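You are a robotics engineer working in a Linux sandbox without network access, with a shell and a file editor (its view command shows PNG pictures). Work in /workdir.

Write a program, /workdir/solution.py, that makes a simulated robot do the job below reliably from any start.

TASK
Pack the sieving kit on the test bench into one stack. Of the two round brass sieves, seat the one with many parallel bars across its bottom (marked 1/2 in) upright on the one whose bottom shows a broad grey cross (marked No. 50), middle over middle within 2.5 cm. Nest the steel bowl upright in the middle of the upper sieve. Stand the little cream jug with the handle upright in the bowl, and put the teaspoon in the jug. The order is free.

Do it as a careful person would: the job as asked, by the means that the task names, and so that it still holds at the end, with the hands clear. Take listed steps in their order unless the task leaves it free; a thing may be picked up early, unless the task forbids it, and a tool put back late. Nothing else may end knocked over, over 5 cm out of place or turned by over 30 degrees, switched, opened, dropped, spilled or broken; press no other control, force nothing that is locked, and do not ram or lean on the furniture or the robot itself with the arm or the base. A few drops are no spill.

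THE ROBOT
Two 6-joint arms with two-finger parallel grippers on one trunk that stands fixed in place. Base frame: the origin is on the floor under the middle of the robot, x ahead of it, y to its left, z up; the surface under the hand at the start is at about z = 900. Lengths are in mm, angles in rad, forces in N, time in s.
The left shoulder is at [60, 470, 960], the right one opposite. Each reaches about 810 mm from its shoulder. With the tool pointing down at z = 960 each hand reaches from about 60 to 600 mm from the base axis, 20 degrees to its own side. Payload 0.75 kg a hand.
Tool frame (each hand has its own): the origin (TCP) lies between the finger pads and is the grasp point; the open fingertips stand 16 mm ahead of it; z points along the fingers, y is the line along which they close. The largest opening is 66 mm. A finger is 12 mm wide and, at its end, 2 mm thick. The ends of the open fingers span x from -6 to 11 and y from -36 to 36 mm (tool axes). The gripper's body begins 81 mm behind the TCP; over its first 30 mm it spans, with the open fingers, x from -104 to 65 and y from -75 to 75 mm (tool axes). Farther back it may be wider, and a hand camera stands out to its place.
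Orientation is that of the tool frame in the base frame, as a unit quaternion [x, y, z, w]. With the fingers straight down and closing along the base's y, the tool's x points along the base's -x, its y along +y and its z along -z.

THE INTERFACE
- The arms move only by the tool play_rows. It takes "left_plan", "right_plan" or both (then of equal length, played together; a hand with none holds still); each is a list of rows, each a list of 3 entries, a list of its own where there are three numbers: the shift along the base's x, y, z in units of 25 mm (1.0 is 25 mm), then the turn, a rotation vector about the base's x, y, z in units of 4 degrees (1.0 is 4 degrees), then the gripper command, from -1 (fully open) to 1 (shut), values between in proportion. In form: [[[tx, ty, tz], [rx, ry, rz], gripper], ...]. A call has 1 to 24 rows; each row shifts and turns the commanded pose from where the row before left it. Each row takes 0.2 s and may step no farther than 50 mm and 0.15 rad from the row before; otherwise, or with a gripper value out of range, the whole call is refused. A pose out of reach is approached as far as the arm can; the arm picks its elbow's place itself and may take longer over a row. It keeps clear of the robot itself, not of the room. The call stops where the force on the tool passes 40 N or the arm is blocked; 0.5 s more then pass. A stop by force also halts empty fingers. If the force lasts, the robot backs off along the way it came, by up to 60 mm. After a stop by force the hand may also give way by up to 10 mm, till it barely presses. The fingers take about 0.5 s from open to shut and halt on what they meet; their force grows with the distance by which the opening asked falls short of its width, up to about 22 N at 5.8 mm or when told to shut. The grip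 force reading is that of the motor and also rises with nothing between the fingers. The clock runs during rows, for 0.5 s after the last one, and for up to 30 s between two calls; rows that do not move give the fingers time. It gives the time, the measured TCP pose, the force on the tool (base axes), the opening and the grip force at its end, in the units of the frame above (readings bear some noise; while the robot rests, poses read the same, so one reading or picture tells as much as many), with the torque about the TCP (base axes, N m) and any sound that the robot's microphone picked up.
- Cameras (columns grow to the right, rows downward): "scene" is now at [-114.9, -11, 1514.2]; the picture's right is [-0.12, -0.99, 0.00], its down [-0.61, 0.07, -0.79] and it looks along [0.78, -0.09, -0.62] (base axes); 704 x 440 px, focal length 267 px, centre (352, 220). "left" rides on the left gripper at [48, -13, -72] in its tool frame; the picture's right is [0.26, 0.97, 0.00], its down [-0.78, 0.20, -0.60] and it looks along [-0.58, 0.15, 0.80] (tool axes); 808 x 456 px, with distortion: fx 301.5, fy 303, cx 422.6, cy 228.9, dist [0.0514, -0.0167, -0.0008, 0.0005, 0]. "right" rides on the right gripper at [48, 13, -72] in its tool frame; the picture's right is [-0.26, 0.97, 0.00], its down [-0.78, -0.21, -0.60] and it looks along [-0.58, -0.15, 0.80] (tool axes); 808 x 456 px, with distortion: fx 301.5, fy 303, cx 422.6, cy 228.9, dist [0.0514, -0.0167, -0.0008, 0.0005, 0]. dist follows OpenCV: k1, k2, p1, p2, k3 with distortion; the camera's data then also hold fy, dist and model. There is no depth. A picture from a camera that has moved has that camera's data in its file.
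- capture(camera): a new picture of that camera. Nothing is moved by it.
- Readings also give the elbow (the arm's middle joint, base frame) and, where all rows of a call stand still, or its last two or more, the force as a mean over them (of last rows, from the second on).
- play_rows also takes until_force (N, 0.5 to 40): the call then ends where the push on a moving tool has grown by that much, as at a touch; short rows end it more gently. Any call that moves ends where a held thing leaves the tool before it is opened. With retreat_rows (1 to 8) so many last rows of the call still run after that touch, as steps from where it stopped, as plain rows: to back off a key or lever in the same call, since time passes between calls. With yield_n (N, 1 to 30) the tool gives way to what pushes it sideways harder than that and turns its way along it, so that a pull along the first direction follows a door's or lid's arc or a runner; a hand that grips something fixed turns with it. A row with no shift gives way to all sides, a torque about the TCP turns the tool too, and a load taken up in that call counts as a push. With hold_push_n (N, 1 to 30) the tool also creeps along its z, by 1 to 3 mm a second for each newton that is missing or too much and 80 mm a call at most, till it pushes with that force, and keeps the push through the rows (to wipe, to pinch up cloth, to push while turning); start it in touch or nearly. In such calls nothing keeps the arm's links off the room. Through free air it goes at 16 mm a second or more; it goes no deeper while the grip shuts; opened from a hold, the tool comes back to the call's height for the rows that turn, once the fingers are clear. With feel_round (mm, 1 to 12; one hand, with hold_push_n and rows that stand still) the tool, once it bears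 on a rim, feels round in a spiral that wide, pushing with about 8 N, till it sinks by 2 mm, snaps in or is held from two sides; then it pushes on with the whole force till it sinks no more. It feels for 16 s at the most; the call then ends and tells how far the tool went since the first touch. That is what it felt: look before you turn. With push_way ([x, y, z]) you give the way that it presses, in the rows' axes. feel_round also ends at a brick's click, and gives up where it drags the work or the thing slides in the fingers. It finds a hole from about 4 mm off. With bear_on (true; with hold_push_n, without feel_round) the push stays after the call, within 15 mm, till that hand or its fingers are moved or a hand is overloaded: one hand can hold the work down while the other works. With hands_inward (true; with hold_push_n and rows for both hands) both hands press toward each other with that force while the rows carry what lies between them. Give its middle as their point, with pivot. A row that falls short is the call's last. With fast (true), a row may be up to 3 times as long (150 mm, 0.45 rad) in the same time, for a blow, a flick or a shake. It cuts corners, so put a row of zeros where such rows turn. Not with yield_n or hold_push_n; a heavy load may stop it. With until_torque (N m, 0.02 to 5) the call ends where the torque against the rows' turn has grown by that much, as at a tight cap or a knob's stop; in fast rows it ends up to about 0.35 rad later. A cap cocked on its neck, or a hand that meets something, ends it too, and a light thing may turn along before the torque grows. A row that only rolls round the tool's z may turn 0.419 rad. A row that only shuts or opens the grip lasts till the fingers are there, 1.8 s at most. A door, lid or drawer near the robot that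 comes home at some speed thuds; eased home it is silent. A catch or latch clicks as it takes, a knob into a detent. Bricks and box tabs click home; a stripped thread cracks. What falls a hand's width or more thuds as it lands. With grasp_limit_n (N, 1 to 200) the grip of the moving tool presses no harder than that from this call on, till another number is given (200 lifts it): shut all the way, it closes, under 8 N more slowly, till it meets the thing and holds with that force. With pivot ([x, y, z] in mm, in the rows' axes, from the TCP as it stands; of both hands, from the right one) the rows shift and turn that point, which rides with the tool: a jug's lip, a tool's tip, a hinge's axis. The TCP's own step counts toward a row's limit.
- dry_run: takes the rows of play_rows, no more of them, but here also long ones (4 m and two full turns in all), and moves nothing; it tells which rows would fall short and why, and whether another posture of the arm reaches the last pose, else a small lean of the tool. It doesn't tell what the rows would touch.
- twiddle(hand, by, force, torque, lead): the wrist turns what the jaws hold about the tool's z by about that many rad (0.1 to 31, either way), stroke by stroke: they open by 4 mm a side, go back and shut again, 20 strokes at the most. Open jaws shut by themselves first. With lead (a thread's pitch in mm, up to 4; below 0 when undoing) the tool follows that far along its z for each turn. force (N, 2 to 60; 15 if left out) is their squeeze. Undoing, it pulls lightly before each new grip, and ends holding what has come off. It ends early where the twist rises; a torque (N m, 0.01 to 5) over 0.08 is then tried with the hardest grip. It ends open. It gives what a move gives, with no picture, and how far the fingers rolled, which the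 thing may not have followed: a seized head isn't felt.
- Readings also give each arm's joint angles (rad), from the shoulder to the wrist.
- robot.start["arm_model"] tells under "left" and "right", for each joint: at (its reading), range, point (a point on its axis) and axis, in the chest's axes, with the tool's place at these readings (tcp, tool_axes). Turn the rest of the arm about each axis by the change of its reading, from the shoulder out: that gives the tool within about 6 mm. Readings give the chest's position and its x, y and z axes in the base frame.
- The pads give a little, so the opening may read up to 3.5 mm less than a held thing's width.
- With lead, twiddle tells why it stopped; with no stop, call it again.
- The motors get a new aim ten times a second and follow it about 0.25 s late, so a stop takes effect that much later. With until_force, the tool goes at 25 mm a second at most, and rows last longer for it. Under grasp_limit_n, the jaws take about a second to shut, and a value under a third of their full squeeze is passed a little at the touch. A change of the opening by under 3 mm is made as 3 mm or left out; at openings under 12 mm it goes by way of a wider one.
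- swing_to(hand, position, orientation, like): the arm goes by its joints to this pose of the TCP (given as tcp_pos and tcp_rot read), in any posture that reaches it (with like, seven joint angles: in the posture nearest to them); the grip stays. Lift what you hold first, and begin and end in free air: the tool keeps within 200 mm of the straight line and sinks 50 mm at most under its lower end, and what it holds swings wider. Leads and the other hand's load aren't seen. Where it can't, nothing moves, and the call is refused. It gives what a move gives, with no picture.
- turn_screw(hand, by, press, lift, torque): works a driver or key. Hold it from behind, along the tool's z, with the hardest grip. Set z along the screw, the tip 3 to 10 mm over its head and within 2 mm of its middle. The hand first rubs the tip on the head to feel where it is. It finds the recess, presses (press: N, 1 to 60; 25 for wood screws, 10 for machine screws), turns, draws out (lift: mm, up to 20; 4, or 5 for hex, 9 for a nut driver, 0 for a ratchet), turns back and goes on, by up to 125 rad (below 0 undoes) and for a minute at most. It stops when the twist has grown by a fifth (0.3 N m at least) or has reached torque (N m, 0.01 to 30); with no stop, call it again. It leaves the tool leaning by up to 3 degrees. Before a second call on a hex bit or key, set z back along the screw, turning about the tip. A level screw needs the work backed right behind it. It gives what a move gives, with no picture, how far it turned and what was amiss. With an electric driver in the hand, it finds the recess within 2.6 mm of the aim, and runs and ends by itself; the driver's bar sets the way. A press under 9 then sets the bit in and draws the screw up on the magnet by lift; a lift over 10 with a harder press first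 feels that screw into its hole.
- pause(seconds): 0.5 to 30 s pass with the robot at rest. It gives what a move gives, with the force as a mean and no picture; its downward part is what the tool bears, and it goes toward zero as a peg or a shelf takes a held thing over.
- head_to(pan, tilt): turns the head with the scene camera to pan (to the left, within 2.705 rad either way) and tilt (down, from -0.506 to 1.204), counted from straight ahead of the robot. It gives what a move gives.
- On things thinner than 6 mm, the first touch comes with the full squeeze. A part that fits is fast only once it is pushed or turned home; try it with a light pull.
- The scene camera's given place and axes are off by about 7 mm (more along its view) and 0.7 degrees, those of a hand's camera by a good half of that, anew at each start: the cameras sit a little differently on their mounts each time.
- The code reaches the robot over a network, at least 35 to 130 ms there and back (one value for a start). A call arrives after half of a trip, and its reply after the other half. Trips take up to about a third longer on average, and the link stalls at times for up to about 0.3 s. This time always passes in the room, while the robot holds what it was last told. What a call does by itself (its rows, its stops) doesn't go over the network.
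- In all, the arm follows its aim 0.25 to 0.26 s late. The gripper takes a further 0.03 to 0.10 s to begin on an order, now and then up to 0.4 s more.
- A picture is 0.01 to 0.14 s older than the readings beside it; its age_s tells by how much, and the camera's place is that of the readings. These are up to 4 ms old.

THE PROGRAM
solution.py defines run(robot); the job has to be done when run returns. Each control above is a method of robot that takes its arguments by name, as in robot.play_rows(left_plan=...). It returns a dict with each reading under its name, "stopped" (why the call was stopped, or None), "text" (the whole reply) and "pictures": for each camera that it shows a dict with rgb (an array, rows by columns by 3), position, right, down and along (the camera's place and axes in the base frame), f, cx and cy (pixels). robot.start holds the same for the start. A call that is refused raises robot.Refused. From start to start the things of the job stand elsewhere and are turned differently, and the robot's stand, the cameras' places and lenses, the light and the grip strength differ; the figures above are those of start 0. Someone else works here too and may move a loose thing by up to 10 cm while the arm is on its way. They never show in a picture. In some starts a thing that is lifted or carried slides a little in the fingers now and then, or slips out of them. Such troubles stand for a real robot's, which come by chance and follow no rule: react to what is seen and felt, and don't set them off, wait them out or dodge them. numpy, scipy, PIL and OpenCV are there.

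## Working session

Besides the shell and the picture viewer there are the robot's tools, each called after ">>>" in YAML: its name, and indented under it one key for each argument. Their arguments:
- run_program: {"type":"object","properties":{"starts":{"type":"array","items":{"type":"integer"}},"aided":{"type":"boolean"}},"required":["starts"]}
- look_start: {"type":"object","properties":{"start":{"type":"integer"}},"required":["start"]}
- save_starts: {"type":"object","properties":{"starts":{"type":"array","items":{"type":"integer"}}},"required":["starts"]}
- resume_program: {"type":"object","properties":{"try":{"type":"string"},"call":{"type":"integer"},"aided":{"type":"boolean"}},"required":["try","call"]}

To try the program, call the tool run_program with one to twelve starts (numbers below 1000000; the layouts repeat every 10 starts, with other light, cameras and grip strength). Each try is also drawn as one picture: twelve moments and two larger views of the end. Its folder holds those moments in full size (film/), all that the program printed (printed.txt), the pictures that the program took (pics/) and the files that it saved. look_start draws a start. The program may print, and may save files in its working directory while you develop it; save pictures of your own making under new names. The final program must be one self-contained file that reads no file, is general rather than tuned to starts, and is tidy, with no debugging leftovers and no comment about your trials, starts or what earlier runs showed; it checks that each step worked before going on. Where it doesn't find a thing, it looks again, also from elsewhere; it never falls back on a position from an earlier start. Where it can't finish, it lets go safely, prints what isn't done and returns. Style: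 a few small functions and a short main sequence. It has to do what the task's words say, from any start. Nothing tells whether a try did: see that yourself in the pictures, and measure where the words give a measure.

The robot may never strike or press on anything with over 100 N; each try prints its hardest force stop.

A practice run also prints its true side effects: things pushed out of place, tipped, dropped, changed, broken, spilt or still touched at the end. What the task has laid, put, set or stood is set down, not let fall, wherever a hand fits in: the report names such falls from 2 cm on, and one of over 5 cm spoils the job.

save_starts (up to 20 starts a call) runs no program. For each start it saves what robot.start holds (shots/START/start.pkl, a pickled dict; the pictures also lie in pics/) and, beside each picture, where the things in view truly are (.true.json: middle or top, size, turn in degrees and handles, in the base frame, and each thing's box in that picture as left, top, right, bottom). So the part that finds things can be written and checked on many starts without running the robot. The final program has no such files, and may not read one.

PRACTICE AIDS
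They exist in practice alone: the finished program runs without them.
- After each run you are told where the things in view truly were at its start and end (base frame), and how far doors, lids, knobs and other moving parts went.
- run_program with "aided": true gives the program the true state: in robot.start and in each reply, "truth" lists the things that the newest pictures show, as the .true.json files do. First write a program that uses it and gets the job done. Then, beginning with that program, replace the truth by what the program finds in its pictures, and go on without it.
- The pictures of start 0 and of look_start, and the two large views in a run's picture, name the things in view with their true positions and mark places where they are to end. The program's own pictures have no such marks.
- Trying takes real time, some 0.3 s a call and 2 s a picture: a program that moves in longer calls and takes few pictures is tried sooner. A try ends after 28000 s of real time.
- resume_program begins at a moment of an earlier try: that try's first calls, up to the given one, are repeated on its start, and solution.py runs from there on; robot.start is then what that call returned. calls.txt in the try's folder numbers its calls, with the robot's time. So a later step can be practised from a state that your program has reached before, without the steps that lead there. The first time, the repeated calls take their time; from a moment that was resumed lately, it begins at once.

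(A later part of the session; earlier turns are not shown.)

```bash
cd /workdir && sed -n 1,420p solution.py
```

```text
"""Packs the sieving kit into one stack: spoon in jug, sieve on sieve, bowl in sieve, jug in bowl.

Each round begins with a look over the bench and does the first step that is still open.
Things are found by matching their outlines to the edges in a picture: roughly with the head's camera, then
closely with the camera of the hand that takes them. The head and the free hand watch each setting down.
A pose is a thing's foot (x, y, z), its lean (about x, about y) and its heading, in mm and rad.
"""
import copy
import itertools
from collections import namedtuple
from contextlib import suppress

import cv2
import numpy as np
from scipy.spatial.transform import Rotation as Rot

BENCH = 900.0
UP = np.array([0.0, 0.0, 1.0])
DOWN = Rot.from_quat([0, 1, 0, 0])
REACH, STRETCHED = 570.0, 593.0  # from shoulder to wrist: in comfort, and at the most
WRIST = 200.0  # from wrist to TCP
RETREAT = 75.0  # how far a hand rises after letting go
EMPTY = 0.5  # shut fingers read less than this
EARLY_TRIES = 3  # at the spoon; after these the stack is built first
RNG = np.random.default_rng(0)


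class Setback(Exception):
    """A step did not work and has to begin again with a new look."""


# Geometry

def heading(angle):
    return np.stack([np.cos(angle), np.sin(angle), 0 * angle], -1)


def bearing(vector):
    return np.arctan2(vector[1], vector[0])


def wrapped(angle):
    return (angle + np.pi) % (2 * np.pi) - np.pi


def apart(a, b):
    return np.linalg.norm(a[..., :2] - b[..., :2], axis=-1)


def upright(foot, way=0.0):
    return np.r_[foot[:3], 0, 0, way]


def raised(poses, height):
    return poses + upright(height * UP)


def leaning(poses):
    return Rot.from_rotvec(poses[..., 3:] * [1, 1, 0])


def attitude(poses):
    return leaning(poses) * Rot.from_rotvec(poses[..., 5:] * UP)


def posed(feet, turns):
    ways = 2 * np.arctan2(turns.as_quat()[..., 2:3], turns.as_quat()[..., 3:])
    return np.concatenate([feet, (turns * Rot.from_rotvec(-ways * UP)).as_rotvec()[..., :2], wrapped(ways)], -1)


def placed(points, poses):
    return points @ attitude(poses).as_matrix().transpose(0, 2, 1) + poses[:, None, :3]


def tool(yaw, tilt=0.0, lean=0.0):
    """Fingers down, closing across yaw, tilted forward along yaw and leant to its left."""
    return Rot.from_euler('ZXY', [yaw, lean, -tilt]) * DOWN


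def grid(pose, across, rises=(0,), leans=(0,), ways=(0,)):
    return pose + np.stack(np.meshgrid(across, across, rises, leans, leans, ways), -1).reshape(-1, 6)


# Pictures and outlines

def sample(image, pixels):
    flat = pixels.astype(np.float32).reshape(len(pixels), -1, 2)
    parts = [cv2.remap(image, flat[k:k + 30000], None, cv2.INTER_LINEAR) for k in range(0, len(flat), 30000)]
    return np.concatenate(parts).reshape(pixels.shape[:-1] + image.shape[2:])


def camera(picture):
    axes = np.array([picture['right'], picture['down'], picture['along']], float).T
    return np.array(picture['position'], float), axes


class View:
    """A picture with its camera, and the direction of its edges from coarse to fine."""

    def __init__(self, picture, eye, axes, blurs, hidden=()):
        self.rgb, self.eye, self.axes, self.blurs, self.hidden = picture['rgb'], eye, axes, blurs, hidden
        self.focal = np.array([picture['f'], picture.get('fy', picture['f'])])
        self.centre = np.array([picture['cx'], picture['cy']])
        self.bend = picture.get('dist', (0, 0))[:2]
        self.tone = cv2.GaussianBlur(np.sqrt(self.rgb.astype(np.float32) / 255), (0, 0), 0.7)
        self.trace(self.tone)

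    def trace(self, image):
        gx, gy = cv2.Sobel(image, -1, 1, 0) / 8, cv2.Sobel(image, -1, 0, 1) / 8
        field = np.dstack([(gx * gx - gy * gy).sum(2), (2 * gx * gy).sum(2)])
        field /= (gx * gx + gy * gy).sum(2, keepdims=True) + 0.02 ** 2
        for points in self.hidden:
            cv2.fillConvexPoly(field, cv2.convexHull(self.pixels(points).astype(np.int32)), (0, 0))
        coarse, medium, fine, stripes = (cv2.GaussianBlur(field, (0, 0), blur) for blur in self.blurs)
        self.edges = [coarse - stripes, medium - stripes, fine]

    def since(self, earlier):
        """This view with only the edges that an earlier one from nearly the same place lacks."""
        greys = [cv2.cvtColor(view.rgb, cv2.COLOR_RGB2GRAY) for view in (self, earlier)]
        flow = cv2.calcOpticalFlowFarneback(*greys, None, 0.5, 3, 41, 3, 5, 1.1, 0)
        view = copy.copy(self)
        view.trace(self.tone - sample(earlier.tone, flow + np.dstack(np.indices(greys[0].shape)[::-1])))
        return view

    def pixels(self, points):
        local = (points - self.eye) @ self.axes
        flat = local[..., :2] / np.maximum(local[..., 2:], 1)
        r2 = np.minimum((flat * flat).sum(-1, keepdims=True), 3)
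        return flat * (1 + self.bend[0] * r2 + self.bend[1] * r2 * r2) * self.focal + self.centre

    def beside(self, points, place):
        """How far the points lie from the line of sight to a place."""
        return np.linalg.norm(np.cross(points - place, place - self.eye), axis=-1) / np.linalg.norm(place - self.eye)

    def along(self, lines, level):
        """For each piece of the lines, how clearly an edge runs along it (-1 to 1)."""
        uv = self.pixels(lines)
        du, dv = np.moveaxis(np.diff(uv, axis=-2), -1, 0)
        edge = sample(self.edges[level], (uv[..., 1:, :] + uv[..., :-1, :]) / 2)
        return (edge[..., 0] * (dv * dv - du * du) - edge[..., 1] * 2 * du * dv) / (du * du + dv * dv + 1e-6)


def head_view(robot):
    picture = robot.capture(camera='scene')['pictures']['scene']
    return View(picture, *camera(picture), (2, 1.2, 0.7, 8))


class Vessel:
    """A round thing, given by its radius over its height; its outline is the rim, two flanks and the foot.

    Flanks and foot count by the given weight, and more where they are seen from the side.
    The level is the foot's height in the finished stack.
    """
    swivel = 0

    def __init__(self, name, profile, flanks, level, wall=0):
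        z, r = np.array(profile, float).T
        self.name, self.flanks, self.level, self.wall = name, flanks, level, wall
        self.height, self.rim, self.radius = z[-1], r[-1], r.max()
        self.z = np.linspace(0, self.height, 11)
        self.r = np.interp(self.z, z, r)
        self.slope = np.gradient(self.r, self.z)

    def match(self, view, poses, level):
        turn = leaning(poses).as_matrix()
        eye = np.einsum('nji,nj->ni', turn, view.eye - poses[:, :3])
        near, distance = np.arctan2(eye[:, 1:2], eye[:, :1]), np.hypot(eye[:, :1], eye[:, 1:2])
        graze = (self.r + self.slope * (eye[:, 2:] - self.z)) / distance
        half = np.arccos(np.clip(graze, -1, 1))
        sides = self.flanks + np.maximum(2.4 - 6 * np.abs(eye[:, 2:] - self.height) / distance, 0)
        flank = (np.abs(graze[:, 1:]) < 1) * sides * self.height / self.rim
        curves = [(near + half, self.r, self.z, flank), (near - half, self.r, self.z, flank)]
        total = weight = 0
        for angle, r, z, share in curves + self.ends(near, half, eye[:, 2:], sides):
            points = heading(angle) * np.reshape(r, (-1, 1)) + UP * np.reshape(z, (-1, 1))
            total = total + (view.along(points @ turn.transpose(0, 2, 1) + poses[:, None, :3], level) * share).sum(1)
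            weight = weight + share.sum(1)
        return total / weight

    def ends(self, near, half, eye_level, sides):
        rim = (near + np.linspace(-np.pi, np.pi, 49), self.rim - self.wall, self.height, np.ones((1, 48)))
        foot = (near + half[:, :1] * np.linspace(-1, 1, 17), self.r[0], 0, half[:, :1] * sides * np.ones(16))
        lip = (near + np.pi * np.linspace(0.5, 1.5, 25), self.rim, self.height, np.ones((1, 24)))
        return [rim, foot, lip] if self.wall else [rim, foot]


class Fallen(Vessel):
    """A vessel on its side. Its pose is that of the bench under its middle, headed like its mouth."""
    swivel = 0.1

    def match(self, view, poses, level):
        mouths = heading(poses[:, 5])
        feet = poses[:, :3] + self.radius * UP - self.height / 2 * mouths
        facing = ((view.eye - feet) * mouths).sum(1) > self.height  # an open end has more edges to prove
        return super().match(view, np.c_[feet, np.pi / 2 * np.cross(UP, mouths)], level) + 0.1 * facing

    def ends(self, near, half, eye_level, sides):
        top, bottom = (near + turn + np.linspace(-1.3, 1.3, 13) for turn in (0, np.pi))
        inside, under, each = eye_level > self.height, eye_level < 0, np.full(12, 2.0)
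        return [(top, self.rim, self.height, ~inside * each), (bottom, self.rim, self.height, inside * each),
                (top, self.rim - self.wall, self.height, 3 * inside * each),
                (top, self.r[0], 0, ~under * each), (bottom, self.r[0], 0, under * each)]


def stroke(start, end, side, count):
    return np.c_[np.linspace(start, end, count), np.full(count, side), np.full(count, 7)]


def oval(length, width, angles):
    return np.c_[46 + length * np.cos(angles), width * np.sin(angles), np.full(len(angles), 9)]


class Spoon:
    """The teaspoon, or the part of it behind a given point. Lying flat, its foot is under its middle."""
    name, swivel = 'teaspoon', 0.04
    edge = np.array([(19, 2.1, 13), (10, 1.8, 12), (2, 1.8, 10), (-6, 2, 9), (-14, 2.3, 8), (-22, 2.7, 7),
                     (-30, 3.1, 6), (-38, 3.5, 6), (-46, 3.8, 5), (-55, 4.2, 5), (-63, 4.2, 4), (-68, 3.1, 3),
                     (-70, 0, 3)])
    middle, size = np.array([46, 0, 5.5]), np.array([24, 14.5, 5.5])  # of the scoop

    def __init__(self, behind):
        edge = self.edge[self.edge[:, 0] < behind]
        self.handle, self.whole = np.r_[edge, edge[-2::-1] * [1, -1, 1]], behind > self.middle[0]

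    def scoop(self, eye):
        ray = (eye - self.middle) / self.size
        across = np.cross(ray, [1, 0, 0])
        axes = [axis / np.linalg.norm(axis) for axis in (np.cross(across, ray), across, ray)]
        return self.middle + self.size * (heading(np.linspace(-2.9, 2.9, 25)) @ axes)

    def match(self, view, poses, level):
        parts = [self.handle, self.scoop(attitude(poses[0]).inv().apply(view.eye - poses[0, :3]))][:1 + self.whole]
        scores = [view.along(placed(part, poses), level).mean(1) for part in parts]
        return (np.mean(scores, 0) + np.min(scores, 0)) / 2


class LyingSpoon(Spoon):
    """On the bench the handle has the same grey on both sides, which tells it from the wall of a sieve."""

    def match(self, view, poses, level):
        lines = [placed(stroke(-66, 10, side, 8), poses) for side in (12, -12)]
        sides = np.array([sample(view.tone, view.pixels(line)) for line in lines])
        warmth = sides[..., :1] - sides[..., 2:]
        unlike = np.abs(sides[0] - sides[1]) / 2 + 2 * np.abs(warmth[0] - warmth[1]) + np.abs(warmth).mean(0) / 2
        return super().match(view, poses, level) - unlike.mean((1, 2))


CROSS = Vessel('No. 50 sieve', [(0, 100), (52, 100)], flanks=1.5, level=0)
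BARS = Vessel('1/2 in sieve', [(0, 100), (52, 100)], flanks=0.7, level=52)
BOWL = Vessel('bowl', [(0, 50), (6, 58), (61, 77.5)], flanks=0.2, level=56)
BARREL = [(0, 26), (4, 28.5), (30, 31.7), (43, 31.5), (75, 27)]
JUG = Vessel('jug', BARREL, flanks=1, level=58, wall=2.5)
FALLEN = Fallen('fallen jug', BARREL, flanks=0.5, level=0, wall=2.5)
SPOON, STEM, HANDLE, LYING = Spoon(behind=70), Spoon(behind=30), Spoon(behind=-10), LyingSpoon(behind=70)
BROAD, NECK = -40, -2  # where along the spoon the fingers can hold it
PINCH = np.array([[BROAD, 0, 7]])
STACK = [(BARS, CROSS), (BOWL, BARS), (JUG, BOWL)]


# Finding things

def climb(score, start, spread, count=250, rounds=15):
    """Cross-entropy search for the best score(trials, level), from coarse edges to fine ones."""
    best = mean = start
    cov = np.diag(np.square(spread))
    for k in range(rounds):
        trials = RNG.multivariate_normal(mean, cov, count)
        trials[0] = best
        scores = score(trials, 3 * k // rounds)
        elite = trials[np.argsort(-scores)[:count // 10]]
        best, mean, cov = elite[0], elite.mean(0), 0.3 * cov + 0.7 * np.cov(elite.T)
    return best, scores.max()


def peaks(poses, scores, count, distance):
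    found = []
    while len(found) < count and len(poses):
        found.append(poses[scores.argmax()])
        keep = np.linalg.norm(poses[:, :3] - found[-1][:3], axis=1) > distance
        poses, scores = poses[keep], scores[keep]
    return found


def promising(score, poses, level):
    scores = np.concatenate([score(poses[k:k + 5000], level) for k in range(0, len(poses), 5000)])
    return peaks(poses, scores, 8, 10)


def best_fit(score, poses, spread):
    """Tries all the poses, refines the most promising ones and gives the best with its score."""
    return max((climb(score, start, spread) for start in promising(score, poses, 0)), key=lambda fit: fit[1])


def accepted(shape, pose, quality, least=0.2):
    if quality < least:
        raise Setback(f'the {shape.name} is not to be seen')
    return pose


def penalty(doubt):
    return 0.1 * np.tanh(doubt[:, :2].sum(1) / 20) + 0.005 * doubt[:, 2:].sum(1)


def find(views, shape, guess, reach, stray=15, rise=8, lean=0.05, ways=(0,), least=0.2):
    """The pose within reach of the guess that fits the views best; stray, rise and lean are the guess's doubt."""
    def score(poses, level):
        doubt = np.square((poses - guess)[:, :5] / [stray, stray, rise, lean, lean])
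        return np.mean([shape.match(view, poses, level) for view in views], 0) - penalty(doubt)

    rises = [-1.5 * rise, 0, 1.5 * rise] if rise > 5 else [0]
    leans = [-1.5 * lean, 0, 1.5 * lean] if lean > 0.05 else [0]
    poses = grid(guess, np.arange(-reach, reach + 1, 4 if len(leans) == 1 else 6), rises, leans, ways)
    return accepted(shape, *best_fit(score, poses, [5, 5, rise, lean, lean, shape.swivel]), least)


def bench_places(step, where, margin):
    poses = grid(upright(BENCH * UP), np.arange(-515, 610, step))
    poses = poses[(poses[:, 0] > 300) & (poses[:, 1] < 390)]
    for shape, pose in where.items():
        poses = poses[apart(poses, pose) > shape.radius + margin]
    return poses


def stack_places(middle, level, play=30):
    poses = grid(upright(np.r_[middle[:2], BENCH + level]), np.arange(-play, play + 1, 5))
    return poses[apart(poses, middle) < play + 1]


def scan(view, shape, places):
    """The best of these places for the shape, with its score; those toward the bench's crowded back count less."""
    starts = promising(lambda poses, level: shape.match(view, poses, level), places, 1)
    poses = np.concatenate([grid(start, np.arange(-4, 5)) for start in starts])
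    rays = poses - upright(view.eye)  # it may look a little nearer or farther than it is
    scores = np.max([shape.match(view, poses + share * rays, 2) for share in (-0.03, -0.015, 0, 0.015)], 0)
    best = np.argmax(scores - poses[:, 0] / 2000)
    return poses[best], scores[best]


def floor_contrast(view, sieve):
    """How much the sieve's bottom varies in broad patches: much for the cross or the bowl, little for bare bars."""
    floor = grid(upright(4 * UP), np.arange(-96, 97, 2))[:, :3].reshape(97, 97, 3)
    ray = view.eye - sieve[:3] - floor
    seen = (apart(floor, UP) < 88) & (apart(floor + ray * 48 / ray[..., 2:], UP) < 90)
    grey = np.log(sample(view.rgb, view.pixels(floor + sieve[:3])).mean(-1) + 5.0)
    broad = cv2.GaussianBlur(grey * seen, (0, 0), 3.5) / (cv2.GaussianBlur(1.0 * seen, (0, 0), 3.5) + 1e-6)
    return broad[seen].std()


def handle_way(view, jug):
    """The direction in which a loop of the jug's own colour stands out from it, else one in which the jug hides it."""
    body = np.median(sample(view.rgb, view.pixels(jug[:3] + 45 * UP + 10 * heading(np.arange(7.0)))), 0)
    change = np.log((view.rgb + 8.0) / (body + 8))
    cream = np.exp(-(np.minimum(change.mean(2), 0) / 0.45) ** 2 - ((change[..., 0] - change[..., 2]) / 0.15) ** 2)
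    loop = np.array([(38, 0, 60), (45, 0, 60), (51, 0, 55), (54, 0, 46), (54, 0, 36), (53, 0, 26), (46, 0, 20)])
    poses = grid(upright(jug), [0], ways=np.radians(np.arange(0, 360, 5)))
    points = placed(loop, poses)
    seen = sample(cream, view.pixels(points))
    stands_out = (seen - np.maximum(np.roll(seen, 4, 0), np.roll(seen, -4, 0))).clip(0) - 0.2
    clear = np.min([view.beside(points, jug[:3] + height * UP) for height in (25, 42, 58)], 0) > 38
    return poses[(stands_out * clear).sum(1).argmax(), 5]


def scan_sieves(view):
    """Both sieves with their scores, be they side by side or one on the other."""
    bench = bench_places(5, {}, 0)
    first, upper = scan(view, BARS, bench), scan(view, BARS, raised(bench, BARS.level))
    second = scan(view, CROSS, bench_places(5, {BARS: first[0]}, 85))
    lower = scan(view, CROSS, stack_places(upper[0], 0))
    if upper[1] + lower[1] > first[1] + second[1]:
        return lower, upper
    return sorted([first, second], key=lambda fit: -floor_contrast(view, fit[0]))


def scan_vessels(view):
    """Where the four vessels stand, on the bench or on the stack."""
    where = {shape: accepted(shape, *fit) for shape, fit in zip((CROSS, BARS), scan_sieves(view))}
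    filled = where[BARS][2] > BENCH + 1 and floor_contrast(view, where[BARS]) > 0.2
    bowl = scan(view, BOWL, stack_places(where[BARS], BOWL.level))
    jug = scan(view, JUG, stack_places(bowl[0], JUG.level, play=15))  # the bowl's floor leaves it little room
    for shape, nested in ((JUG, jug), (BOWL, bowl)):
        loose = scan(view, shape, bench_places(5, where, shape.radius - 25))
        where[shape] = accepted(shape, *(nested if filled and nested[1] > max(loose[1] - 0.15, 0.37) else loose))
    where[JUG][5] = handle_way(view, where[JUG])
    return where


def open_places(view, where):
    """Places on the bench that no vessel hides, and that lie no nearer to its edge than the vessels do."""
    places = bench_places(3.5, where, 8)
    for shape, pose in where.items():
        rays = view.eye - places[:, :3]
        places = places[apart(places[:, :3] + rays * (pose[2] + shape.height - BENCH) / rays[:, 2:], pose) > shape.rim]
    return places[places[:, 0] > min(pose[0] - shape.radius for shape, pose in where.items()) - 15]


def scan_spoon(view, where, tried):
    """The likeliest place of the spoon: a line and an oval that are lighter and warmer than the plain bench round them.

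    A place that has just been tried counts less.
    """
    ground = np.log(cv2.medianBlur(view.rgb, 21) + np.float32(8))
    change = np.log(cv2.GaussianBlur(view.rgb.astype(np.float32), (0, 0), 0.5) + 8) - ground
    warmth = np.clip(cv2.GaussianBlur(change[..., 0] - change[..., 2], (0, 0), 0.7) / 0.15, 0, 1)
    shine = np.clip(change.mean(2) / 0.25, warmth, 1)
    marks = np.clip(-change.mean(2) / 0.4, shine, 1)
    scoop = np.r_[oval(17, 10, np.linspace(0, 5.65, 10)), stroke(36, 56, 0, 3)]
    around = np.r_[stroke(-66, 10, 13, 8), stroke(-66, 10, -13, 8), stroke(-100, -82, 0, 3),
                   oval(35, 24, np.linspace(-2.2, 2.2, 11))]
    places, found = open_places(view, where), []
    for way in np.radians(np.arange(0, 360, 5)):
        def seen(image, points, poses):
            return sample(image, view.pixels(placed(points, upright(0 * UP, way)[None]) + poses[:, None, :3]))

        line = seen((shine + warmth) / 2, stroke(-66, 18, 0, 12), places).mean(1)
        best = np.argsort(-line)[:1500]
        poses = places[best] + upright(0 * UP, way)
        shade = seen(ground, around, poses)
        plain = -3 * seen(marks, around, poses).mean(1) - np.abs(shade - np.median(shade, 1)[:, None]).mean((1, 2))
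        scores = line[best] + seen(shine, scoop, poses).mean(1) + plain + SPOON.match(view, poses, 1)
        scores -= 0.1 * sum(apart(poses, place) < 40 for place in tried[-2:])
```

```bash
cd /workdir && sed -n 420,962p solution.py
```

```text
        scores -= 0.1 * sum(apart(poses, place) < 40 for place in tried[-2:])
        found.append((scores.max(), poses[scores.argmax()]))
    return max(found, key=lambda fit: fit[0])[1]


def scan_fallen(view, where):
    """Where the jug lies on its side, clear of the stack; None if it stands."""
    standing, places = scan(view, JUG, where[JUG][None])[1], bench_places(8, {}, 0)
    if standing > 0.62 or seated(where[JUG], where[BOWL]):
        return None
    places = places[view.beside(places[:, :3] + FALLEN.radius * UP, where[BOWL][:3]) > 105]
    places = np.concatenate([places + upright(0 * UP, way) for way in np.radians(np.arange(0, 360, 15))])
    pose, quality = best_fit(lambda poses, level: FALLEN.match(view, poses, level), places, [5, 5, 0, 0, 0, 0.1])
    return accepted(FALLEN, pose, quality, 0.55) if quality > standing else None


def seated(pose, base):
    return pose[2] > base[2] + 1 and apart(pose, base) < 20


def find_pinched(views, changes, guess):
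    """The pose of the held spoon, which may have swung in the pinch; the hand sees its scoop among reflections."""
    def poses(trials):
        turns = attitude(guess) * Rot.from_rotvec(trials[:, 3:])
        return posed(placed(PINCH, guess[None])[0] + trials[:, :3] - turns.apply(PINCH), turns)

    def score(trials, level):
        doubt, tried = np.square(trials / [12, 12, 6, 0.08, 0.3, 0.04]), poses(trials)
        by_hand = STEM.match(changes[1], tried, level) + SPOON.match(views[1], tried, level)
        return SPOON.match(changes[0], tried, level) / 2 + by_hand / 4 - penalty(doubt)

    trials = np.meshgrid(np.arange(-32, 33, 4), np.arange(-32, 33, 4), [-9, 0, 9], 0, np.arange(-0.8, 0.9, 0.1), 0)
    best, quality = best_fit(score, np.stack(trials, -1).reshape(-1, 6), [4, 4, 6, 0.04, 0.06, 0.04])
    return accepted(SPOON, poses(best[None])[0], quality)


def spoon_stands(changes, jug):
    """Whether a handle that leans out over the jug's rim has come into all the pictures."""
    def score(poses, level):
        return np.min([HANDLE.match(view, poses, level) for view in changes], 0)

    angles = np.array(list(itertools.product(np.arange(0, 6.2, 0.15), (1.1, 1.2, 1.3), np.arange(0, 6.2, 0.785))))
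    turns = Rot.from_euler('ZYX', angles)
    feet = jug[:3] + JUG.height * UP - 21 * heading(angles[:, 0]) - turns.apply([-10, 0, 8])
    return best_fit(score, posed(feet, turns), [3, 3, 1, 0.04, 0.04, 0.04])[1] > 0.23


def spoon_shows(view, jug, contrast):
    """Whether a streak crosses the otherwise plain mouth of the jug."""
    jug = find([view], JUG, upright(jug, bearing(jug[:3] - view.eye)), 6, stray=3, rise=3, lean=0.001)
    mouth = grid(upright(JUG.height * UP), np.arange(-20, 21))[:, :3]
    grey = np.log(sample(view.rgb, view.pixels(placed(mouth, jug[None]))).mean(-1) + 8.0).reshape(41, 41)
    streaks = np.abs(grey[8:] + grey[:-8] - 2 * grey[4:-4]) * (apart(mouth, UP).reshape(41, 41)[4:-4] < 17)
    return streaks.max(0)[6:-6].mean() > contrast


# The arms

class Arm:
    """One arm with its hand camera. Its pictures correct the camera's seat and the tool's read pose (shift, skew)."""
    finger = np.array([(16.1, 42.9, -12.5), (9.8, 33, 14.8), (0, 33, 14.8), (-13.9, 37, -22.5)])
    finger_bulk = np.array([(12, -1, 17), (-2, -1, 17), (20, 12, -12), (26, 60, -45), (-24, 2, -45), (-24, 60, -45)])

    def __init__(self, robot, name, readings):
        self.robot, self.name, self.readings = robot, name, readings
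        self.shoulder = np.array([60, 470 if name == 'left' else -470, 960.0])
        self.opening, self.load, self.shift, self.skew = 66, None, np.zeros(3), Rot.identity()
        self.seat, self.finger_edges = np.zeros(3), []
        self.calibrate(robot.start['pictures'][name])

    @property
    def at(self):
        return self.shift + self.readings[self.name + '_tcp_pos']

    @property
    def turn(self):
        return self.skew * Rot.from_quat(self.readings[self.name + '_tcp_rot'])

    @property
    def gap(self):
        return self.readings[self.name + '_finger_gap']

    @property
    def held(self):
        """The pose of the thing in the fingers."""
        return posed(self.at + self.turn.apply(self.load[0]), self.turn * self.load[1])

    @held.setter
    def held(self, pose):
        self.load = self.turn.inv().apply(pose[:3] - self.at), self.turn.inv() * attitude(pose)

    def hides(self, view, pose):
        wrist = self.at - self.turn.apply(WRIST * UP)
        links = np.r_[np.linspace(self.at, wrist, 9)[2:], np.linspace(wrist, self.readings[self.name + '_elbow'], 9)]
        return view.beside(links, pose[:3] + 40 * UP).min() < 70

    def yaw(self, at, turn):
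        """The tool's yaw, counted so that the wrist never rolls through its end stop."""
        out = bearing(at - self.shoulder)
        return out + wrapped(bearing(turn.apply([0, 1, 0])) - np.pi / 2 - out)

    def path(self, to, turn, step):
        """Rows along a straight line, which bends toward the shoulder where the elbow would lock straight."""
        swing = (self.yaw(to, turn) - self.yaw(self.at, self.turn)) * UP
        slant = (Rot.from_rotvec(-swing) * turn * self.turn.inv()).as_rotvec()
        count = 1 + int(max(np.linalg.norm(to - self.at) / step, (abs(swing[2]) + np.linalg.norm(slant)) / 0.14))
        shares = np.linspace(0, 1, count + 1)[:, None]
        turns = Rot.from_rotvec(shares * swing) * Rot.from_rotvec(shares * slant)
        spins = self.skew.inv().apply((turns[1:] * turns[:-1].inv()).as_rotvec(degrees=True))
        points = self.at + shares * (to - self.at)
        wrists = points - self.shift - self.shoulder - (self.skew.inv() * turns * self.turn).apply(WRIST * UP)
        excess = 1 - np.sqrt(STRETCHED ** 2 - wrists[:, 2] ** 2) / apart(wrists, UP)
        points[1:] -= (wrists * [1, 1, 0] * excess.clip(0)[:, None])[1:]
        shifts = np.diff(points, axis=0)
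        return [[list(shift / 25), list(spin / 4), 1 - self.opening / 33] for shift, spin in zip(shifts, spins)]

    def play(self, rows, **options):
        for k in range(0, len(rows), 24):
            self.readings.update(self.robot.play_rows(**{self.name + '_plan': rows[k:k + 24]}, **options))
            if self.readings['stopped']:
                raise Setback(self.readings['stopped'])

    def go(self, to, turn=None, within=np.inf, step=35, opening=None):
        """Moves straight, and makes up for what the soft joints leave undone till it is within so many mm."""
        turn = self.turn if turn is None else turn
        self.opening = self.opening if opening is None else opening
        for _ in range(4):
            self.play(self.path(to, turn, step))
            if np.linalg.norm(to - self.at) < within and (turn * self.turn.inv()).magnitude() < within / 100:
                return

    def bring(self, pose, **options):
        """Moves the held thing to this pose."""
        turn = attitude(pose) * self.load[1].inv()
        self.go(pose[:3] - turn.apply(self.load[0]), turn, **options)
        if self.gap < EMPTY:
            raise Setback('the fingers are empty')

    def rest(self, rows, opening=None, **options):
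        self.opening = self.opening if opening is None else opening
        self.play([[[0, 0, 0], [0, 0, 0], 1 - self.opening / 33]] * rows, **options)

    def touch_down(self, opening=None):
        """Sinks until the tool, or what it holds, bears on something."""
        self.rest(14, opening, hold_push_n=5, push_way=[0, 0, -1])

    def park(self):
        home, self.shift = self.shoulder + [190, 0, 200], np.zeros(3)
        if self.at[2] < 1070:
            self.go(np.r_[self.at[:2], 1090])
        if apart(self.at, home) > 30:
            self.go(home, DOWN, opening=66)

    def view(self, picture, seat, hidden=()):
        eye, axes = camera(picture)
        eye = self.at + self.skew.apply(eye + self.shift - self.at) + self.turn.apply(seat)
        return View(picture, eye, self.skew.as_matrix() @ axes, (6, 3, 1.2, 18), hidden)

    def calibrate(self, picture):
        """Finds the camera's seat from the open fingers' outline, which stays put from picture to picture."""
        view = self.view(picture, np.zeros(3))
        self.finger_edges.append(view.edges)
        view.edges = np.mean(self.finger_edges, 0)
        steps = np.r_[np.linspace(0, 1, 13, False), np.linspace(1, 2, 6, False), np.linspace(2, 3, 14)]
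        edge = np.stack([np.interp(steps, range(4), axis) for axis in self.finger.T], -1)
        outline, axes = np.stack([edge, edge * [1, -1, 1]]), self.turn.as_matrix().T

        def score(seats, level):
            return view.along((outline - seats[:, None, None]) @ axes + self.at, level).mean((1, 2))

        self.seat = max((climb(score, start, [5, 5, 5]) for start in (self.seat, 0 * UP)), key=lambda fit: fit[1])[0]

    def look(self):
        picture = self.robot.capture(camera=self.name)['pictures'][self.name]
        if self.gap > 64 and len(self.finger_edges) < 4:
            self.calibrate(picture)
        bulk = self.finger_bulk + [0, self.gap / 2, 0]
        return self.view(picture, self.seat, [self.at + self.turn.apply(bulk * [1, side, 1]) for side in (1, -1)])

    def sight(self, shape, pose, reach, **doubt):
        """Finds a standing vessel, and corrects the readings so that they have it upright at this pose."""
        view = self.look()
        seen = find([view], shape, upright(pose), reach, **doubt)
        level = leaning(seen).inv()
        if (level * self.skew).magnitude() > 0.25:
            raise Setback(f'the {shape.name} does not stand upright')
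        self.skew = level * self.skew
        self.shift = self.shift + pose[:3] - self.at - level.apply(seen[:3] - self.at)
        return view


def follow(views, shape, pose):
    """Where a standing vessel is now, should someone have moved it."""
    return find(views, shape, pose, 108, stray=3, rise=0.1, lean=0.001)


def unmoved(views, shape, pose):
    now = follow(views, shape, pose)
    if apart(now, pose) > 15:
        raise Setback(f'the {shape.name} has been moved')
    return now


class Watch:
    """The head's camera and the free hand's camera, brought into agreement on the vessel that takes a thing."""

    def __init__(self, arm, shape, pose):
        self.arm, self.shape, self.pose = arm, shape, pose
        self.empty = self.aim()

    def aim(self):
        way = bearing(self.pose[:3] - self.arm.shoulder)
        squint = np.copysign(0.17, self.arm.shoulder[1])
        self.arm.go(np.r_[self.pose[:2], BENCH + 230] - 280 * heading(way), tool(way - squint, 0.4), within=20)
        view = head_view(self.arm.robot)
        self.pose = follow([view], self.shape, self.pose)
        rise, lean = (3, 0.005) if self.shape is JUG else (10, 0.06)
        return view, self.arm.sight(self.shape, self.pose, 60, stray=25, rise=rise, lean=lean, least=0.35)

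    def look(self):
        """Both views, once it is sure that the vessel still stands where it stood."""
        views = [head_view(self.arm.robot), self.arm.look()]
        self.pose = unmoved(views, self.shape, self.pose)
        return views

    def changes(self, views):
        return [view.since(empty) for view, empty in zip(views, self.empty)]

    def place(self, fit, height=0):
        """The pose that fit stands for, which is counted from the vessel's foot."""
        return raised(upright(self.pose) + fit, height)


# Choosing a grip

class Grip(namedtuple('Grip', 'offset tilt lean opening')):
    """How a hand holds a thing: the TCP's offset from its foot (forward, left, up) and the tool's slant."""

    def pose(self, foot, yaw):
        return foot[:3] + Rot.from_rotvec(yaw * UP).apply(self.offset), tool(yaw, self.tilt, self.lean)


def rim_grips(radius, height, lean, opening):
    return [Grip((0, side * radius, height), tilt, -side * lean, opening)
            for side, tilt in itertools.product((1, -1), np.radians([0, 15, 30, 42]))]


# The jug is safest with its belly in the fingers; a tilted tool reaches farther, but the bowl's rim keeps it higher.
GRIPS = {BARS: rim_grips(99, 30, 0.17, 40), BOWL: rim_grips(74, 53, 0.31, 36),
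         JUG: [Grip((-1, 0, height), np.radians(tilt), 0, 66)
               for tilt, height in ((25, 28), (30, 32), (35, 39), (40, 46), (45, 51), (50, 56))]}


class Pinch(namedtuple('Pinch', 'along most slant', defaults=(BROAD, np.inf, Rot.identity()))):
    """How a hand takes the spoon, with the scoop behind the fingers: where, with what tilt at most, and how slanted."""

    def pose(self, arm, spoon, gain=1):
        at = np.r_[spoon[:2], BENCH + 17] + self.along * heading(spoon[5])
        out = bearing(at - arm.shoulder)
        twist = np.clip(wrapped(spoon[5] + np.pi - out), -2.8, 2.8)
        tilt = np.interp(apart(at, arm.shoulder), (560, 630), (0.25, 0.55)) * np.cos(twist)
        return at, self.slant * tool(out + twist, gain * min(tilt, self.most))


def obstacles(where, but):
    """The other things as upright cylinders: the middle of each top, and its radius."""
    tops = {shape: [(pose[:3] + shape.height * UP, shape.radius)] for shape, pose in where.items() if shape is not but}
    return sum(tops.values(), [(where[JUG][:3] + 46 * heading(where[JUG][5]) + 62 * UP, 10)])


def awkwardness(arm, grip, foot, yaw, rise, near):
    """A cost for stretching, twisting, coming from the bench's crowded back, or nearing the obstacles."""
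    at, turn = grip.pose(foot, yaw)
    half = grip.opening / 2
    hull = np.array([(5, half + 3, 15), (12, half + 10, -5), (-8, half + 10, -5), (18, half + 18, -25),
                     (-15, half + 18, -25), (27, half + 27, -55), (-27, half + 27, -55), (28, 77, -81), (-28, 77, -81),
                     (28, 40, -81), (-28, 40, -81), (28, 0, -81), (-28, 0, -81), (62, 20, -72), (-115, 30, -100)])
    points = at + turn.apply(np.r_[hull, hull * [1, -1, 1]])
    depths = [np.minimum(radius - apart(points, top), top[2] - points[:, 2]).max() + 8 for top, radius in near]
    stretch = np.linalg.norm(at + rise * UP - turn.apply(WRIST * UP) - arm.shoulder - arm.shift) - REACH
    twist = wrapped(yaw - bearing(at - arm.shoulder))
    behind = (at[0] - foot[0] + apart(at, foot)) / 30
    strain = max(stretch / 4, stretch - 18, 0) + twist ** 2 / 2 + twist ** 6 / 50
    return max([0] + depths) / 2 + strain + behind + 3 * grip.tilt + grip.offset[2] / 5


def plan(arm, shape, grips, where, goal, carry):
    """The best grip, with the yaws for taking the vessel and setting it down; no finger may meet the jug's handle."""
    def best_yaw(grip, foot, near=(), handle=0):
        yaws = np.radians(np.arange(-180, 180, 10))
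        costs = [awkwardness(arm, grip, foot, yaw, max(carry - foot[2], RETREAT), near) for yaw in yaws]
        return min(zip(costs + handle * np.sin(yaws - foot[5]) ** 12, yaws))

    near, handle = obstacles(where, but=shape), 24 if shape is JUG else 0
    options = [(best_yaw(grip, where[shape], near, handle), best_yaw(grip, goal), grip) for grip in grips]
    take, put, grip = min(options, key=lambda option: option[0][0] + option[1][0])
    return grip, take[1], put[1]


# The steps

def come_down(arm, at, turn):
    arm.go(at + 50 * UP, turn)
    arm.go(at, turn, within=12)


def approach(arm, shape, pose, yaw, tilt):
    """Looks at a vessel from nearby, and brings the arm into agreement with the head's camera on it."""
    back, height = (120 * np.sin(tilt), 45 + 120 * np.cos(tilt)) if shape is JUG else (85 + 100 * tilt, 170)
    come_down(arm, pose[:3] - back * heading(yaw) + height * UP, tool(yaw, tilt))
    view = head_view(arm.robot)
    if not arm.hides(view, pose):
        unmoved([view], shape, pose)
    arm.sight(shape, pose, 60, stray=25, rise=10, lean=0.06, least=0.35)


def close_on(arm, shape, pose, narrowest, widest):
    arm.rest(4, opening=0, grasp_limit_n=200)
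    if not narrowest < arm.gap < widest:
        raise Setback(f'the fingers missed the {shape.name}')
    arm.held = pose


def take_vessel(arm, shape, pose, grip, yaw):
    approach(arm, shape, pose, yaw, grip.tilt)
    at, turn = grip.pose(pose, yaw)
    ready = (93 - grip.offset[2]) / np.cos(grip.tilt) if shape is JUG else 45
    arm.go(at - turn.apply((ready + 10 if shape is JUG else 100) * UP), turn, within=10)
    arm.sight(shape, pose, 28, stray=10, rise=4, lean=0.015)
    for share, within in ((1, 3 if shape is JUG else 6), (0.65, np.inf), (0.3, np.inf), (0, 6)):
        arm.go(at - turn.apply(share * ready * UP), turn, within, step=12, opening=grip.opening)
    close_on(arm, shape, pose, *((52, 70) if shape is JUG else (1, 10)))


def sight_spoon(arm, pose, pinch):
    """Finds the lying spoon with the hand's camera: first all of it, then its handle from close by."""
    at, turn = pinch.pose(arm, pose, gain=1.7)
    come_down(arm, pose[:3] - turn.apply([-48, 0, 143]), turn)
    pose = find([arm.look()], LYING, pose, 108, rise=4, lean=0.01, ways=np.radians(np.arange(-16, 17, 4)), least=0.12)
    at, turn = pinch._replace(along=BROAD).pose(arm, pose)
    arm.go(at + pinch.slant.apply(85 * UP), turn, opening=28)
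    arm.go(at + pinch.slant.apply(35 * UP), turn, within=6, step=15)
    across = heading(pose[5] + np.pi / 2)
    flat = upright(np.r_[pose[:2], BENCH], pose[5])
    seen = find([arm.look()], HANDLE, flat, 12, stray=6, rise=0.5, lean=0.001, least=0.45)
    return upright(pose[:3] + across * ((seen - pose)[:3] @ across), seen[5])


def take_spoon(arm, pose, pinch):
    at, turn = pinch.pose(arm, sight_spoon(arm, pose, pinch))
    if apart(at, arm.at) > 20:
        arm.go(at + 50 * UP, turn)
    arm.go(at + 22 * UP, turn, within=4, opening=24)
    arm.go(at + 12 * UP, turn)
    arm.touch_down()
    arm.go(np.r_[at[:2], arm.at[2]], turn)
    arm.touch_down(opening=14)  # narrower, in case a finger rests on the spoon's neighbour
    yaw = arm.yaw(at, turn)
    pose = upright(arm.at + pinch.along * heading(yaw) - 16 * UP, yaw + np.pi)
    close_on(arm, SPOON, pose, 4 if pinch.along == BROAD else EMPTY, 11)


def lift(arm, height):
    arm.bring(np.r_[arm.held[:2], height, arm.held[3:]], within=15, step=15)


def let_go(arm):
    arm.rest(3, opening=min(arm.gap + 22, 66))
    arm.load, start, turn = None, arm.at, arm.turn
    for distance in (30, RETREAT):
        arm.go(start + distance * UP, turn, step=15)


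def deliver(arm, watch, carry, lower):
    """Lifts the held thing and lowers it into place, anew after a setback; failing that, puts it back."""
    origin = arm.held
    for attempt in range(4):
        try:
            lift(arm, carry)
            if attempt:
                watch.aim()
            return lower()
        except Setback as setback:
            if arm.gap < EMPTY:
                raise
            print(f'Lifting again: {setback}')
    lift(arm, carry + 40)
    for height in (carry + 40 - origin[2], 40, 15):
        arm.bring(raised(origin, height), step=20)
    raise Setback(f'the {watch.shape.name} would not take the thing')


def lower_spoon(arm, watch, fit):
    for height in (115, 92):
        arm.bring(watch.place(fit, height), within=8, step=20)
        views = watch.look()
        arm.held = find_pinched(views, watch.changes(views), arm.held)
    arm.bring(watch.place(fit, 85), within=4)
    for height in (60, 30, 0):
        arm.bring(watch.place(fit, height), step=12)
    seen = find(watch.changes(watch.look()), HANDLE, arm.held, 16, stray=5, least=0.05)
    if np.linalg.norm((seen - watch.place(fit))[:3]) > 25:
        raise Setback('the teaspoon has not gone into the jug')


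def lower_vessel(arm, watch, shape, fit):
    near = dict(reach=32, stray=5 if shape is JUG else 10, least=0.16)
    wide = near if shape is JUG else dict(reach=42, stray=15, rise=10, lean=0.1)
    top = arm.held[2] - watch.place(fit)[2]
    for heights, doubt in (((top,), wide), ((top / 2 + 15, 30), near)):
        for height in heights:
            arm.bring(watch.place(fit, height), step=15)
        arm.held = find(watch.look(), shape, arm.held, **doubt)
    arm.bring(watch.place(fit, 15), step=12)
    arm.touch_down()
    arm.held = find(watch.look(), shape, arm.held, **near)
    if np.linalg.norm((arm.held - watch.place(fit))[:3]) > 10:
        raise Setback(f'the {shape.name} does not sit in the middle')


def shift_spoon(arm, pose, pile):
    """Takes the spoon by its arched neck, leaning away from the pile, and lays it where a hand has room."""
    take_spoon(arm, pose, Pinch(NECK, slant=Rot.from_rotvec(0.3 * heading(bearing(pose - pile) + np.pi / 2))))
    lift(arm, BENCH + 25)
    arm.bring(np.r_[pile[0], pile[1] + np.copysign(260, arm.shoulder[1]), BENCH + 25, arm.held[3:]], step=20)
    arm.touch_down()
    let_go(arm)


def put_spoon(arm, watcher, where, spoon, perhaps_in):
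    """Gives whether the spoon is in the jug. A jug on the stack asks for a steep pinch, to keep the camera off it."""
    piled = where[BARS][2] > BENCH + 1
    sieve, pinch = (BARS, Pinch(most=0)) if piled else (CROSS, Pinch())
    Watch(watcher, sieve, where[sieve])  # levels the watcher, for which the jug is too small
    watch = Watch(watcher, JUG, where[JUG])
    yaw = bearing(watch.pose[:3] - arm.shoulder) + 0.4
    if piled:
        approach(arm, BARS, where[BARS], yaw - 0.4, 0.45)
    else:
        approach(arm, JUG, watch.pose, yaw, np.interp(apart(watch.pose, arm.shoulder), (540, 660), (0.4, 0.85)))
    if perhaps_in and spoon_shows(arm.look(), watch.pose, 0.42):
        return True
    at, _ = pinch.pose(arm, spoon)
    if piled and (apart(at, where[sieve]) < 195 or apart(at, arm.shoulder) > 560):
        shift_spoon(arm, spoon, where[sieve])
        return False
    take_spoon(arm, spoon, pinch)
    fit = np.r_[15 * heading(yaw) + 78 * UP, 1.36 * heading(yaw - np.pi / 2)[:2], yaw + np.pi]
    deliver(arm, watch, watch.pose[2] + 130, lambda: lower_spoon(arm, watch, fit))
    let_go(arm)
    arm.park()
    return spoon_stands(watch.changes(watch.look()), watch.pose)


def stack(arm, watcher, where, shape, base, jolted):
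    watch = Watch(watcher, base, where[base])
    carry = BENCH + {BARS: 90, BOWL: 160, JUG: 145}[shape]
    seat = upright((shape.level - base.level) * UP)
    arm.shift = watcher.shift  # a first guess at how the head's camera is off
    grips = GRIPS[JUG][-1:] if jolted and shape is JUG else GRIPS[shape]  # the last clears a spoon leaning any way
    grip, take, put = plan(arm, shape, grips, where, watch.place(seat), carry)
    take_vessel(arm, shape, where[shape], grip, take)
    way = arm.held[5] + put - take
    fit = seat + upright((-4 if shape is JUG else 0) * heading(way), way)
    deliver(arm, watch, carry, lambda: lower_vessel(arm, watch, shape, fit))
    let_go(arm)


def stand_up(arm, pose, pile):
    """Pinches the fallen jug lightly at its mouth and swings it upright where it lay, leaning away from the pile."""
    def go(ahead, height, swing, within=np.inf):
        turn = Rot.from_rotvec(swing * heading(pose[5] - np.pi / 2)) * tool(yaw + wrapped(2 * (pose[5] - yaw)) / 2)
        arm.go(pose[:3] + ahead * heading(pose[5]) + height * UP, turn, within, step=12)

    out = bearing(pose[:3] - arm.shoulder)
    yaw = out + wrapped(2 * (pose[5] - out)) / 2
    come_down(arm, pose[:3] - 80 * heading(yaw) + 150 * UP, tool(yaw))
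    ways = np.radians([-15, 0, 15, 165, 180, 195])
    pose = find([arm.look()], FALLEN, pose, 44, stray=25, rise=10, lean=0.001, ways=ways, least=0.5)
    go(28, 110, 0, within=6)
    pose = find([arm.look()], FALLEN, pose, 20, stray=10, rise=5, lean=0.001, least=0.3)
    first = 0.3 * np.cos(pose[5] - bearing(pile - pose)) - 0.3
    for height, within in ((75, 3), (55, np.inf), (35, 5)):
        go(29, height, first, within)
    arm.rest(9, opening=0, grasp_limit_n=7)
    for ahead, height, swing in ((15, 65, 0.4), (0, 80, 0.8), (-10, 68, 1.15)):
        go(ahead, height, first + swing)
    let_go(arm)


def withdraw(arm):
    """Sets down whatever the hand holds, lets go and parks."""
    height = np.inf
    while arm.load and arm.gap > EMPTY and arm.at[2] < height - 5:
        height = arm.at[2]
        arm.touch_down()
    if arm.opening == 0:
        let_go(arm)
    arm.park()


def survey(robot, arms, misses):
    """A view of the whole bench with the hands clear; after each miss it is taken from elsewhere."""
    for arm in arms:
        withdraw(arm)
    robot.head_to(pan=[-0.1, -0.3, 0.1][misses % 3], tilt=0.8)
    return head_view(robot)


def nearest_first(arms, pose):
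    return sorted(arms, key=lambda arm: apart(arm.shoulder, pose))


def run(robot):
    readings = dict(robot.start)
    arms = [Arm(robot, name, readings) for name in ('left', 'right')]
    steps, spoon_in, jolted, tried, misses = STACK, False, False, [], 0
    for _ in range(20):
        try:
            view = survey(robot, arms, misses)
            where = scan_vessels(view)
            steps = [(shape, base) for shape, base in STACK if not seated(where[shape], where[base])]
            if jolted and not steps:
                spoon_in, jolted = spoon_in and spoon_shows(view, where[JUG], 0.17), False
            fallen = scan_fallen(view, where) if jolted else None
            if fallen is not None:
                stand_up(nearest_first(arms, fallen)[0], fallen, where[CROSS])
            elif not spoon_in and len(tried) < (EARLY_TRIES if steps else 10):
                tried.append(scan_spoon(view, where, tried))
                spoon_in = put_spoon(*nearest_first(arms, tried[-1]), where, tried[-1], perhaps_in=len(tried) > 1)
            elif steps:
                stack(*nearest_first(arms, where[steps[0][0]]), where, *steps[0], jolted)
            else:
                break
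            misses = 0
        except (Setback, robot.Refused) as setback:
            print(f'Looking again: {setback}')
            jolted, misses = jolted or steps == [(JUG, BOWL)], misses + 1
    for arm in arms:
        with suppress(Setback, robot.Refused):
            withdraw(arm)
    for shape, base in steps + [(SPOON, JUG)] * (jolted or not spoon_in):
        print(f'Not done: the {shape.name} has not been seen in the {base.name}')
```

```bash
cd /workdir && ls runs | tail -20; ls runs/083_start253 runs/083_start253/film; cat runs/083_start253/printed.txt; tail -30 runs/083_start253/calls.txt | cut -c1-200; cat dev/stub_standup.py; cat dev/spy.py
```

```text
079_start247
080_start247
081_start247
082_start241
082_start247
082_start249
082_start252
083_start250
083_start251
083_start253
083_start254
083_start255
083_start256
084_start257
084_start258
084_start259
084_start260
084_start261
084_start262
085_start251
runs/083_start253:
calls.txt
film
film.png
pics
printed.txt
solution.py

runs/083_start253/film:
00_0s.png
01_27s.png
02_67s.png
03_91s.png
04_132s.png
05_169s.png
06_230s.png
07_264s.png
08_305s.png
09_338s.png
10_399s.png
11_456s.png
Looking again: stopped in row 13 (right hand): the held thing left the tool; the commanded pose is now the measured one
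Looking again: the fallen jug is not to be seen
Looking again: the fallen jug is not to be seen
Looking again: the fallen jug is not to be seen
Looking again: the fallen jug is not to be seen
Looking again: the fallen jug is not to be seen
Looking again: the fallen jug is not to be seen
Looking again: the fallen jug is not to be seen
Looking again: the fallen jug is not to be seen
Looking again: the fallen jug is not to be seen
Looking again: the fallen jug is not to be seen
Looking again: the fallen jug is not to be seen
Looking again: the fallen jug is not to be seen
Looking again: the fallen jug is not to be seen
Looking again: the fallen jug is not to be seen
Looking again: the fallen jug is not to be seen
Looking again: the fallen jug is not to be seen
Not done: the jug has not been seen in the bowl
Not done: the teaspoon has not been seen in the jug
262 405.5 s capture
263 407.0 s play_rows
264 410.4 s play_rows
265 411.8 s head_to
266 411.8 s capture
267 417.8 s play_rows
268 418.9 s play_rows
269 419.9 s play_rows
270 420.6 s play_rows
271 421.4 s play_rows
272 421.5 s capture
273 423.1 s play_rows
274 426.7 s play_rows
275 427.9 s head_to
276 428.0 s capture
277 433.8 s play_rows
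278 435.0 s play_rows
279 435.8 s play_rows
280 436.6 s play_rows
281 437.3 s play_rows
282 437.4 s capture
283 439.0 s play_rows
284 442.6 s play_rows
285 443.8 s head_to
286 443.9 s capture
287 449.6 s play_rows
288 450.8 s play_rows
289 450.8 s capture
290 452.4 s play_rows
291 455.8 s play_rows
import sys; sys.path.insert(0,'/workdir/dev')
import spy, sol, tap
tap.Tap.jug=True
def run(robot):
    def main(robot):
        readings = dict(robot.start)
        arms = [sol.Arm(robot, name, readings) for name in ('left', 'right')]
        for k in range(3):
            try:
                view = sol.survey(robot, arms, 0); where = sol.scan_vessels(view); f = sol.scan_fallen(view, where); print('fallen', f)
                if f is None: break
                sol.stand_up(arms[1], f, where[sol.CROSS])
            except sol.Setback as e: print(e)
    sol.run=main
    spy.run(robot)
"""dev only: runs sol.run with logging patched in"""
import sys, traceback, pickle, numpy as np, cv2, sol, dv
from tap import Tap
R=None; VIEWS=[]; FINDS=[]; LAST={}
def truth(shape,near):
    key={'No':'sieve','1/':'sieve','bo':'weighing bowl','ju':'jug','te':'teaspoon','fa':'jug'}[shape.name[:2]]
    T=[t for t in (R.truth or []) if key in t['name']]
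    if not T: return None
    def foot(t):
        c=np.array(t['centre'],float)
        if key=='teaspoon': return c
        c[2]-=t['size'][2]/2
        if key=='jug': c-=13.5*sol.heading(np.radians(t['yaw']))
        return c
    t=min(T,key=lambda t:np.linalg.norm(foot(t)-near[:3])); return foot(t),t
def patch():
    vi=sol.View.__init__
    def init(s,picture,eye,axes,blurs,hidden=()):
        vi(s,picture,eye,axes,blurs,hidden); s.n=R.n; s.fits=[]; s.blurs=blurs; s.hidden=hidden; s.cam=R.cam; s.truth=R.truth
    sol.View.__init__=init
    bf=sol.best_fit
    def best_fit(*a,**k):
        r=bf(*a,**k); LAST['r']=r; return r
    sol.best_fit=best_fit
    def report(kind,views,shape,guess,k):
        pose,q=LAST['r']; t=truth(shape,pose)
        p=pose[:3]+(sol.attitude(pose).apply([0,0,7]) if isinstance(shape,sol.Spoon) else 0)
        print('   ',kind,[v.cam[0]+str(v.n) for v in views],shape.name,'q%.2f'%q,pose[:3].round().astype(int),'' if guess is None else 'd%s'%(pose[:3]-guess[:3]).round().astype(int),'lean',np.degrees(pose[3:]).round().astype(int),
              '' if t is None else 'ERR %s true %s tilt %s yaw %s'%((p-t[0]).round().astype(int),t[0].round().astype(int),t[1]['tilt'],t[1]['yaw']))
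        for v in views:
            v.fits.append((shape,pose))
            cv2.imwrite('v%03d%s.jpg'%(v.n,v.cam[0]),dv.overlay(v,v.fits,2 if v.cam=='scene' else 1,(170,120,540,330) if v.cam=='scene' else None,str(v.n)))
        FINDS.append(dict(kind=kind,views=[dict(n=v.n,cam=v.cam,eye=v.eye.copy(),axes=v.axes,blurs=v.blurs,hidden=v.hidden) for v in views],shape=shape.name,guess=guess,k=k,pose=pose,q=q,truth=t))
    fd=sol.find
    def find(views,shape,guess,reach,**k):
        try: return fd(views,shape,guess,reach,**k)
        finally: report('find',views,shape,guess,dict(k,reach=reach))
    sol.find=find
    sc=sol.scan; Q={}
    def scan(view,shape,*a):
        r=sc(view,shape,*a); Q[tuple(r[0][:3])]=r[1]; print('    .scan',shape.name[:4],r[0][:3].round(),'q%.2f'%r[1]); return r
    sol.scan=scan
    sv=sol.scan_vessels
    def scan_vessels(view):
        w=sv(view)
        for shape,pose in w.items(): LAST['r']=(pose,Q[tuple(pose[:3])]); report('scan',[view],shape,None,{})
        return w
    sol.scan_vessels=scan_vessels
    sg=sol.Arm.sight
    def sight(s,*a,**k):
        r=sg(s,*a,**k); print('      shift',s.shift.round(),'skew',s.skew.as_rotvec(degrees=True).round(1)); return r
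    sol.Arm.sight=sight
    def loud(name,fmt=None):
        f=getattr(sol,name,None)
        if f is None: return
        def g(*a,**k):
            if fmt is None: print('==',name,[x.name for x in a if isinstance(x,(sol.Arm,sol.Vessel))])
            r=f(*a,**k)
            if fmt: print('   ',name,fmt(r))
            return r
        setattr(sol,name,g)
    loud('plan',lambda r:(r[0].offset,np.degrees([r[0].tilt,r[1],r[2]]).round()))
    loud('scan_spoon',lambda p:(int(p[0]),int(p[1]),int(np.degrees(p[5]))))
    ss=sol.spoon_stands
    def stands(views,jug,*a,**k):
        r=ss(views,jug,*a,**k); report('stands',views,sol.HANDLE,None,dict(jug=jug)); return r
    sol.spoon_stands=stands
    fp=sol.find_pinched; ac=sol.accepted
    def accepted(shape,pose,q,*a): LAST['r']=(pose,q); return ac(shape,pose,q,*a)
    sol.accepted=accepted
    def pinched(views,changes,guess):
        try: return fp(views,changes,guess)
        finally: report('pinched',views,sol.SPOON,guess,{})
    sol.find_pinched=pinched
    for n in('shift_spoon','take_spoon','stand_up','put_spoon','stack','let_go','survey'): loud(n)
    si=sol.Setback.__init__
    def setback(s,*a): si(s,*a); print('!! SETBACK',a); LAST.setdefault('setbacks',[]).append('#%d %s'%(R.n,str(a[0])[-60:]))
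    sol.Setback.__init__=setback
def run(robot):
    global R
    R=Tap(robot)
    if len(R.start.get('pictures',{}))<3: R.start=dict(R.start,pictures={c:robot.capture(camera=c)['pictures'][c] for c in('left','right')})
    out=open('notes.txt','w',buffering=1); so=sys.stdout; sys.stdout=out; patch()
    if any('spoon' in t['name'] and t['centre'][2]>950 for t in R.truth or []): sol.put_spoon=lambda *a,**k: True
    try: sol.run(R)
    except Exception: print('\n'.join(l for l in traceback.format_exc().split('\n') if 'File' in l or not l.startswith(' '))[-700:]); print(traceback.format_exc().split('\n')[-2][:150],file=so)
    sys.stdout=so
    if LAST.get('setbacks'): print(LAST['setbacks'])
    R.save(); pickle.dump(FINDS,open('finds.pkl','wb'))
```

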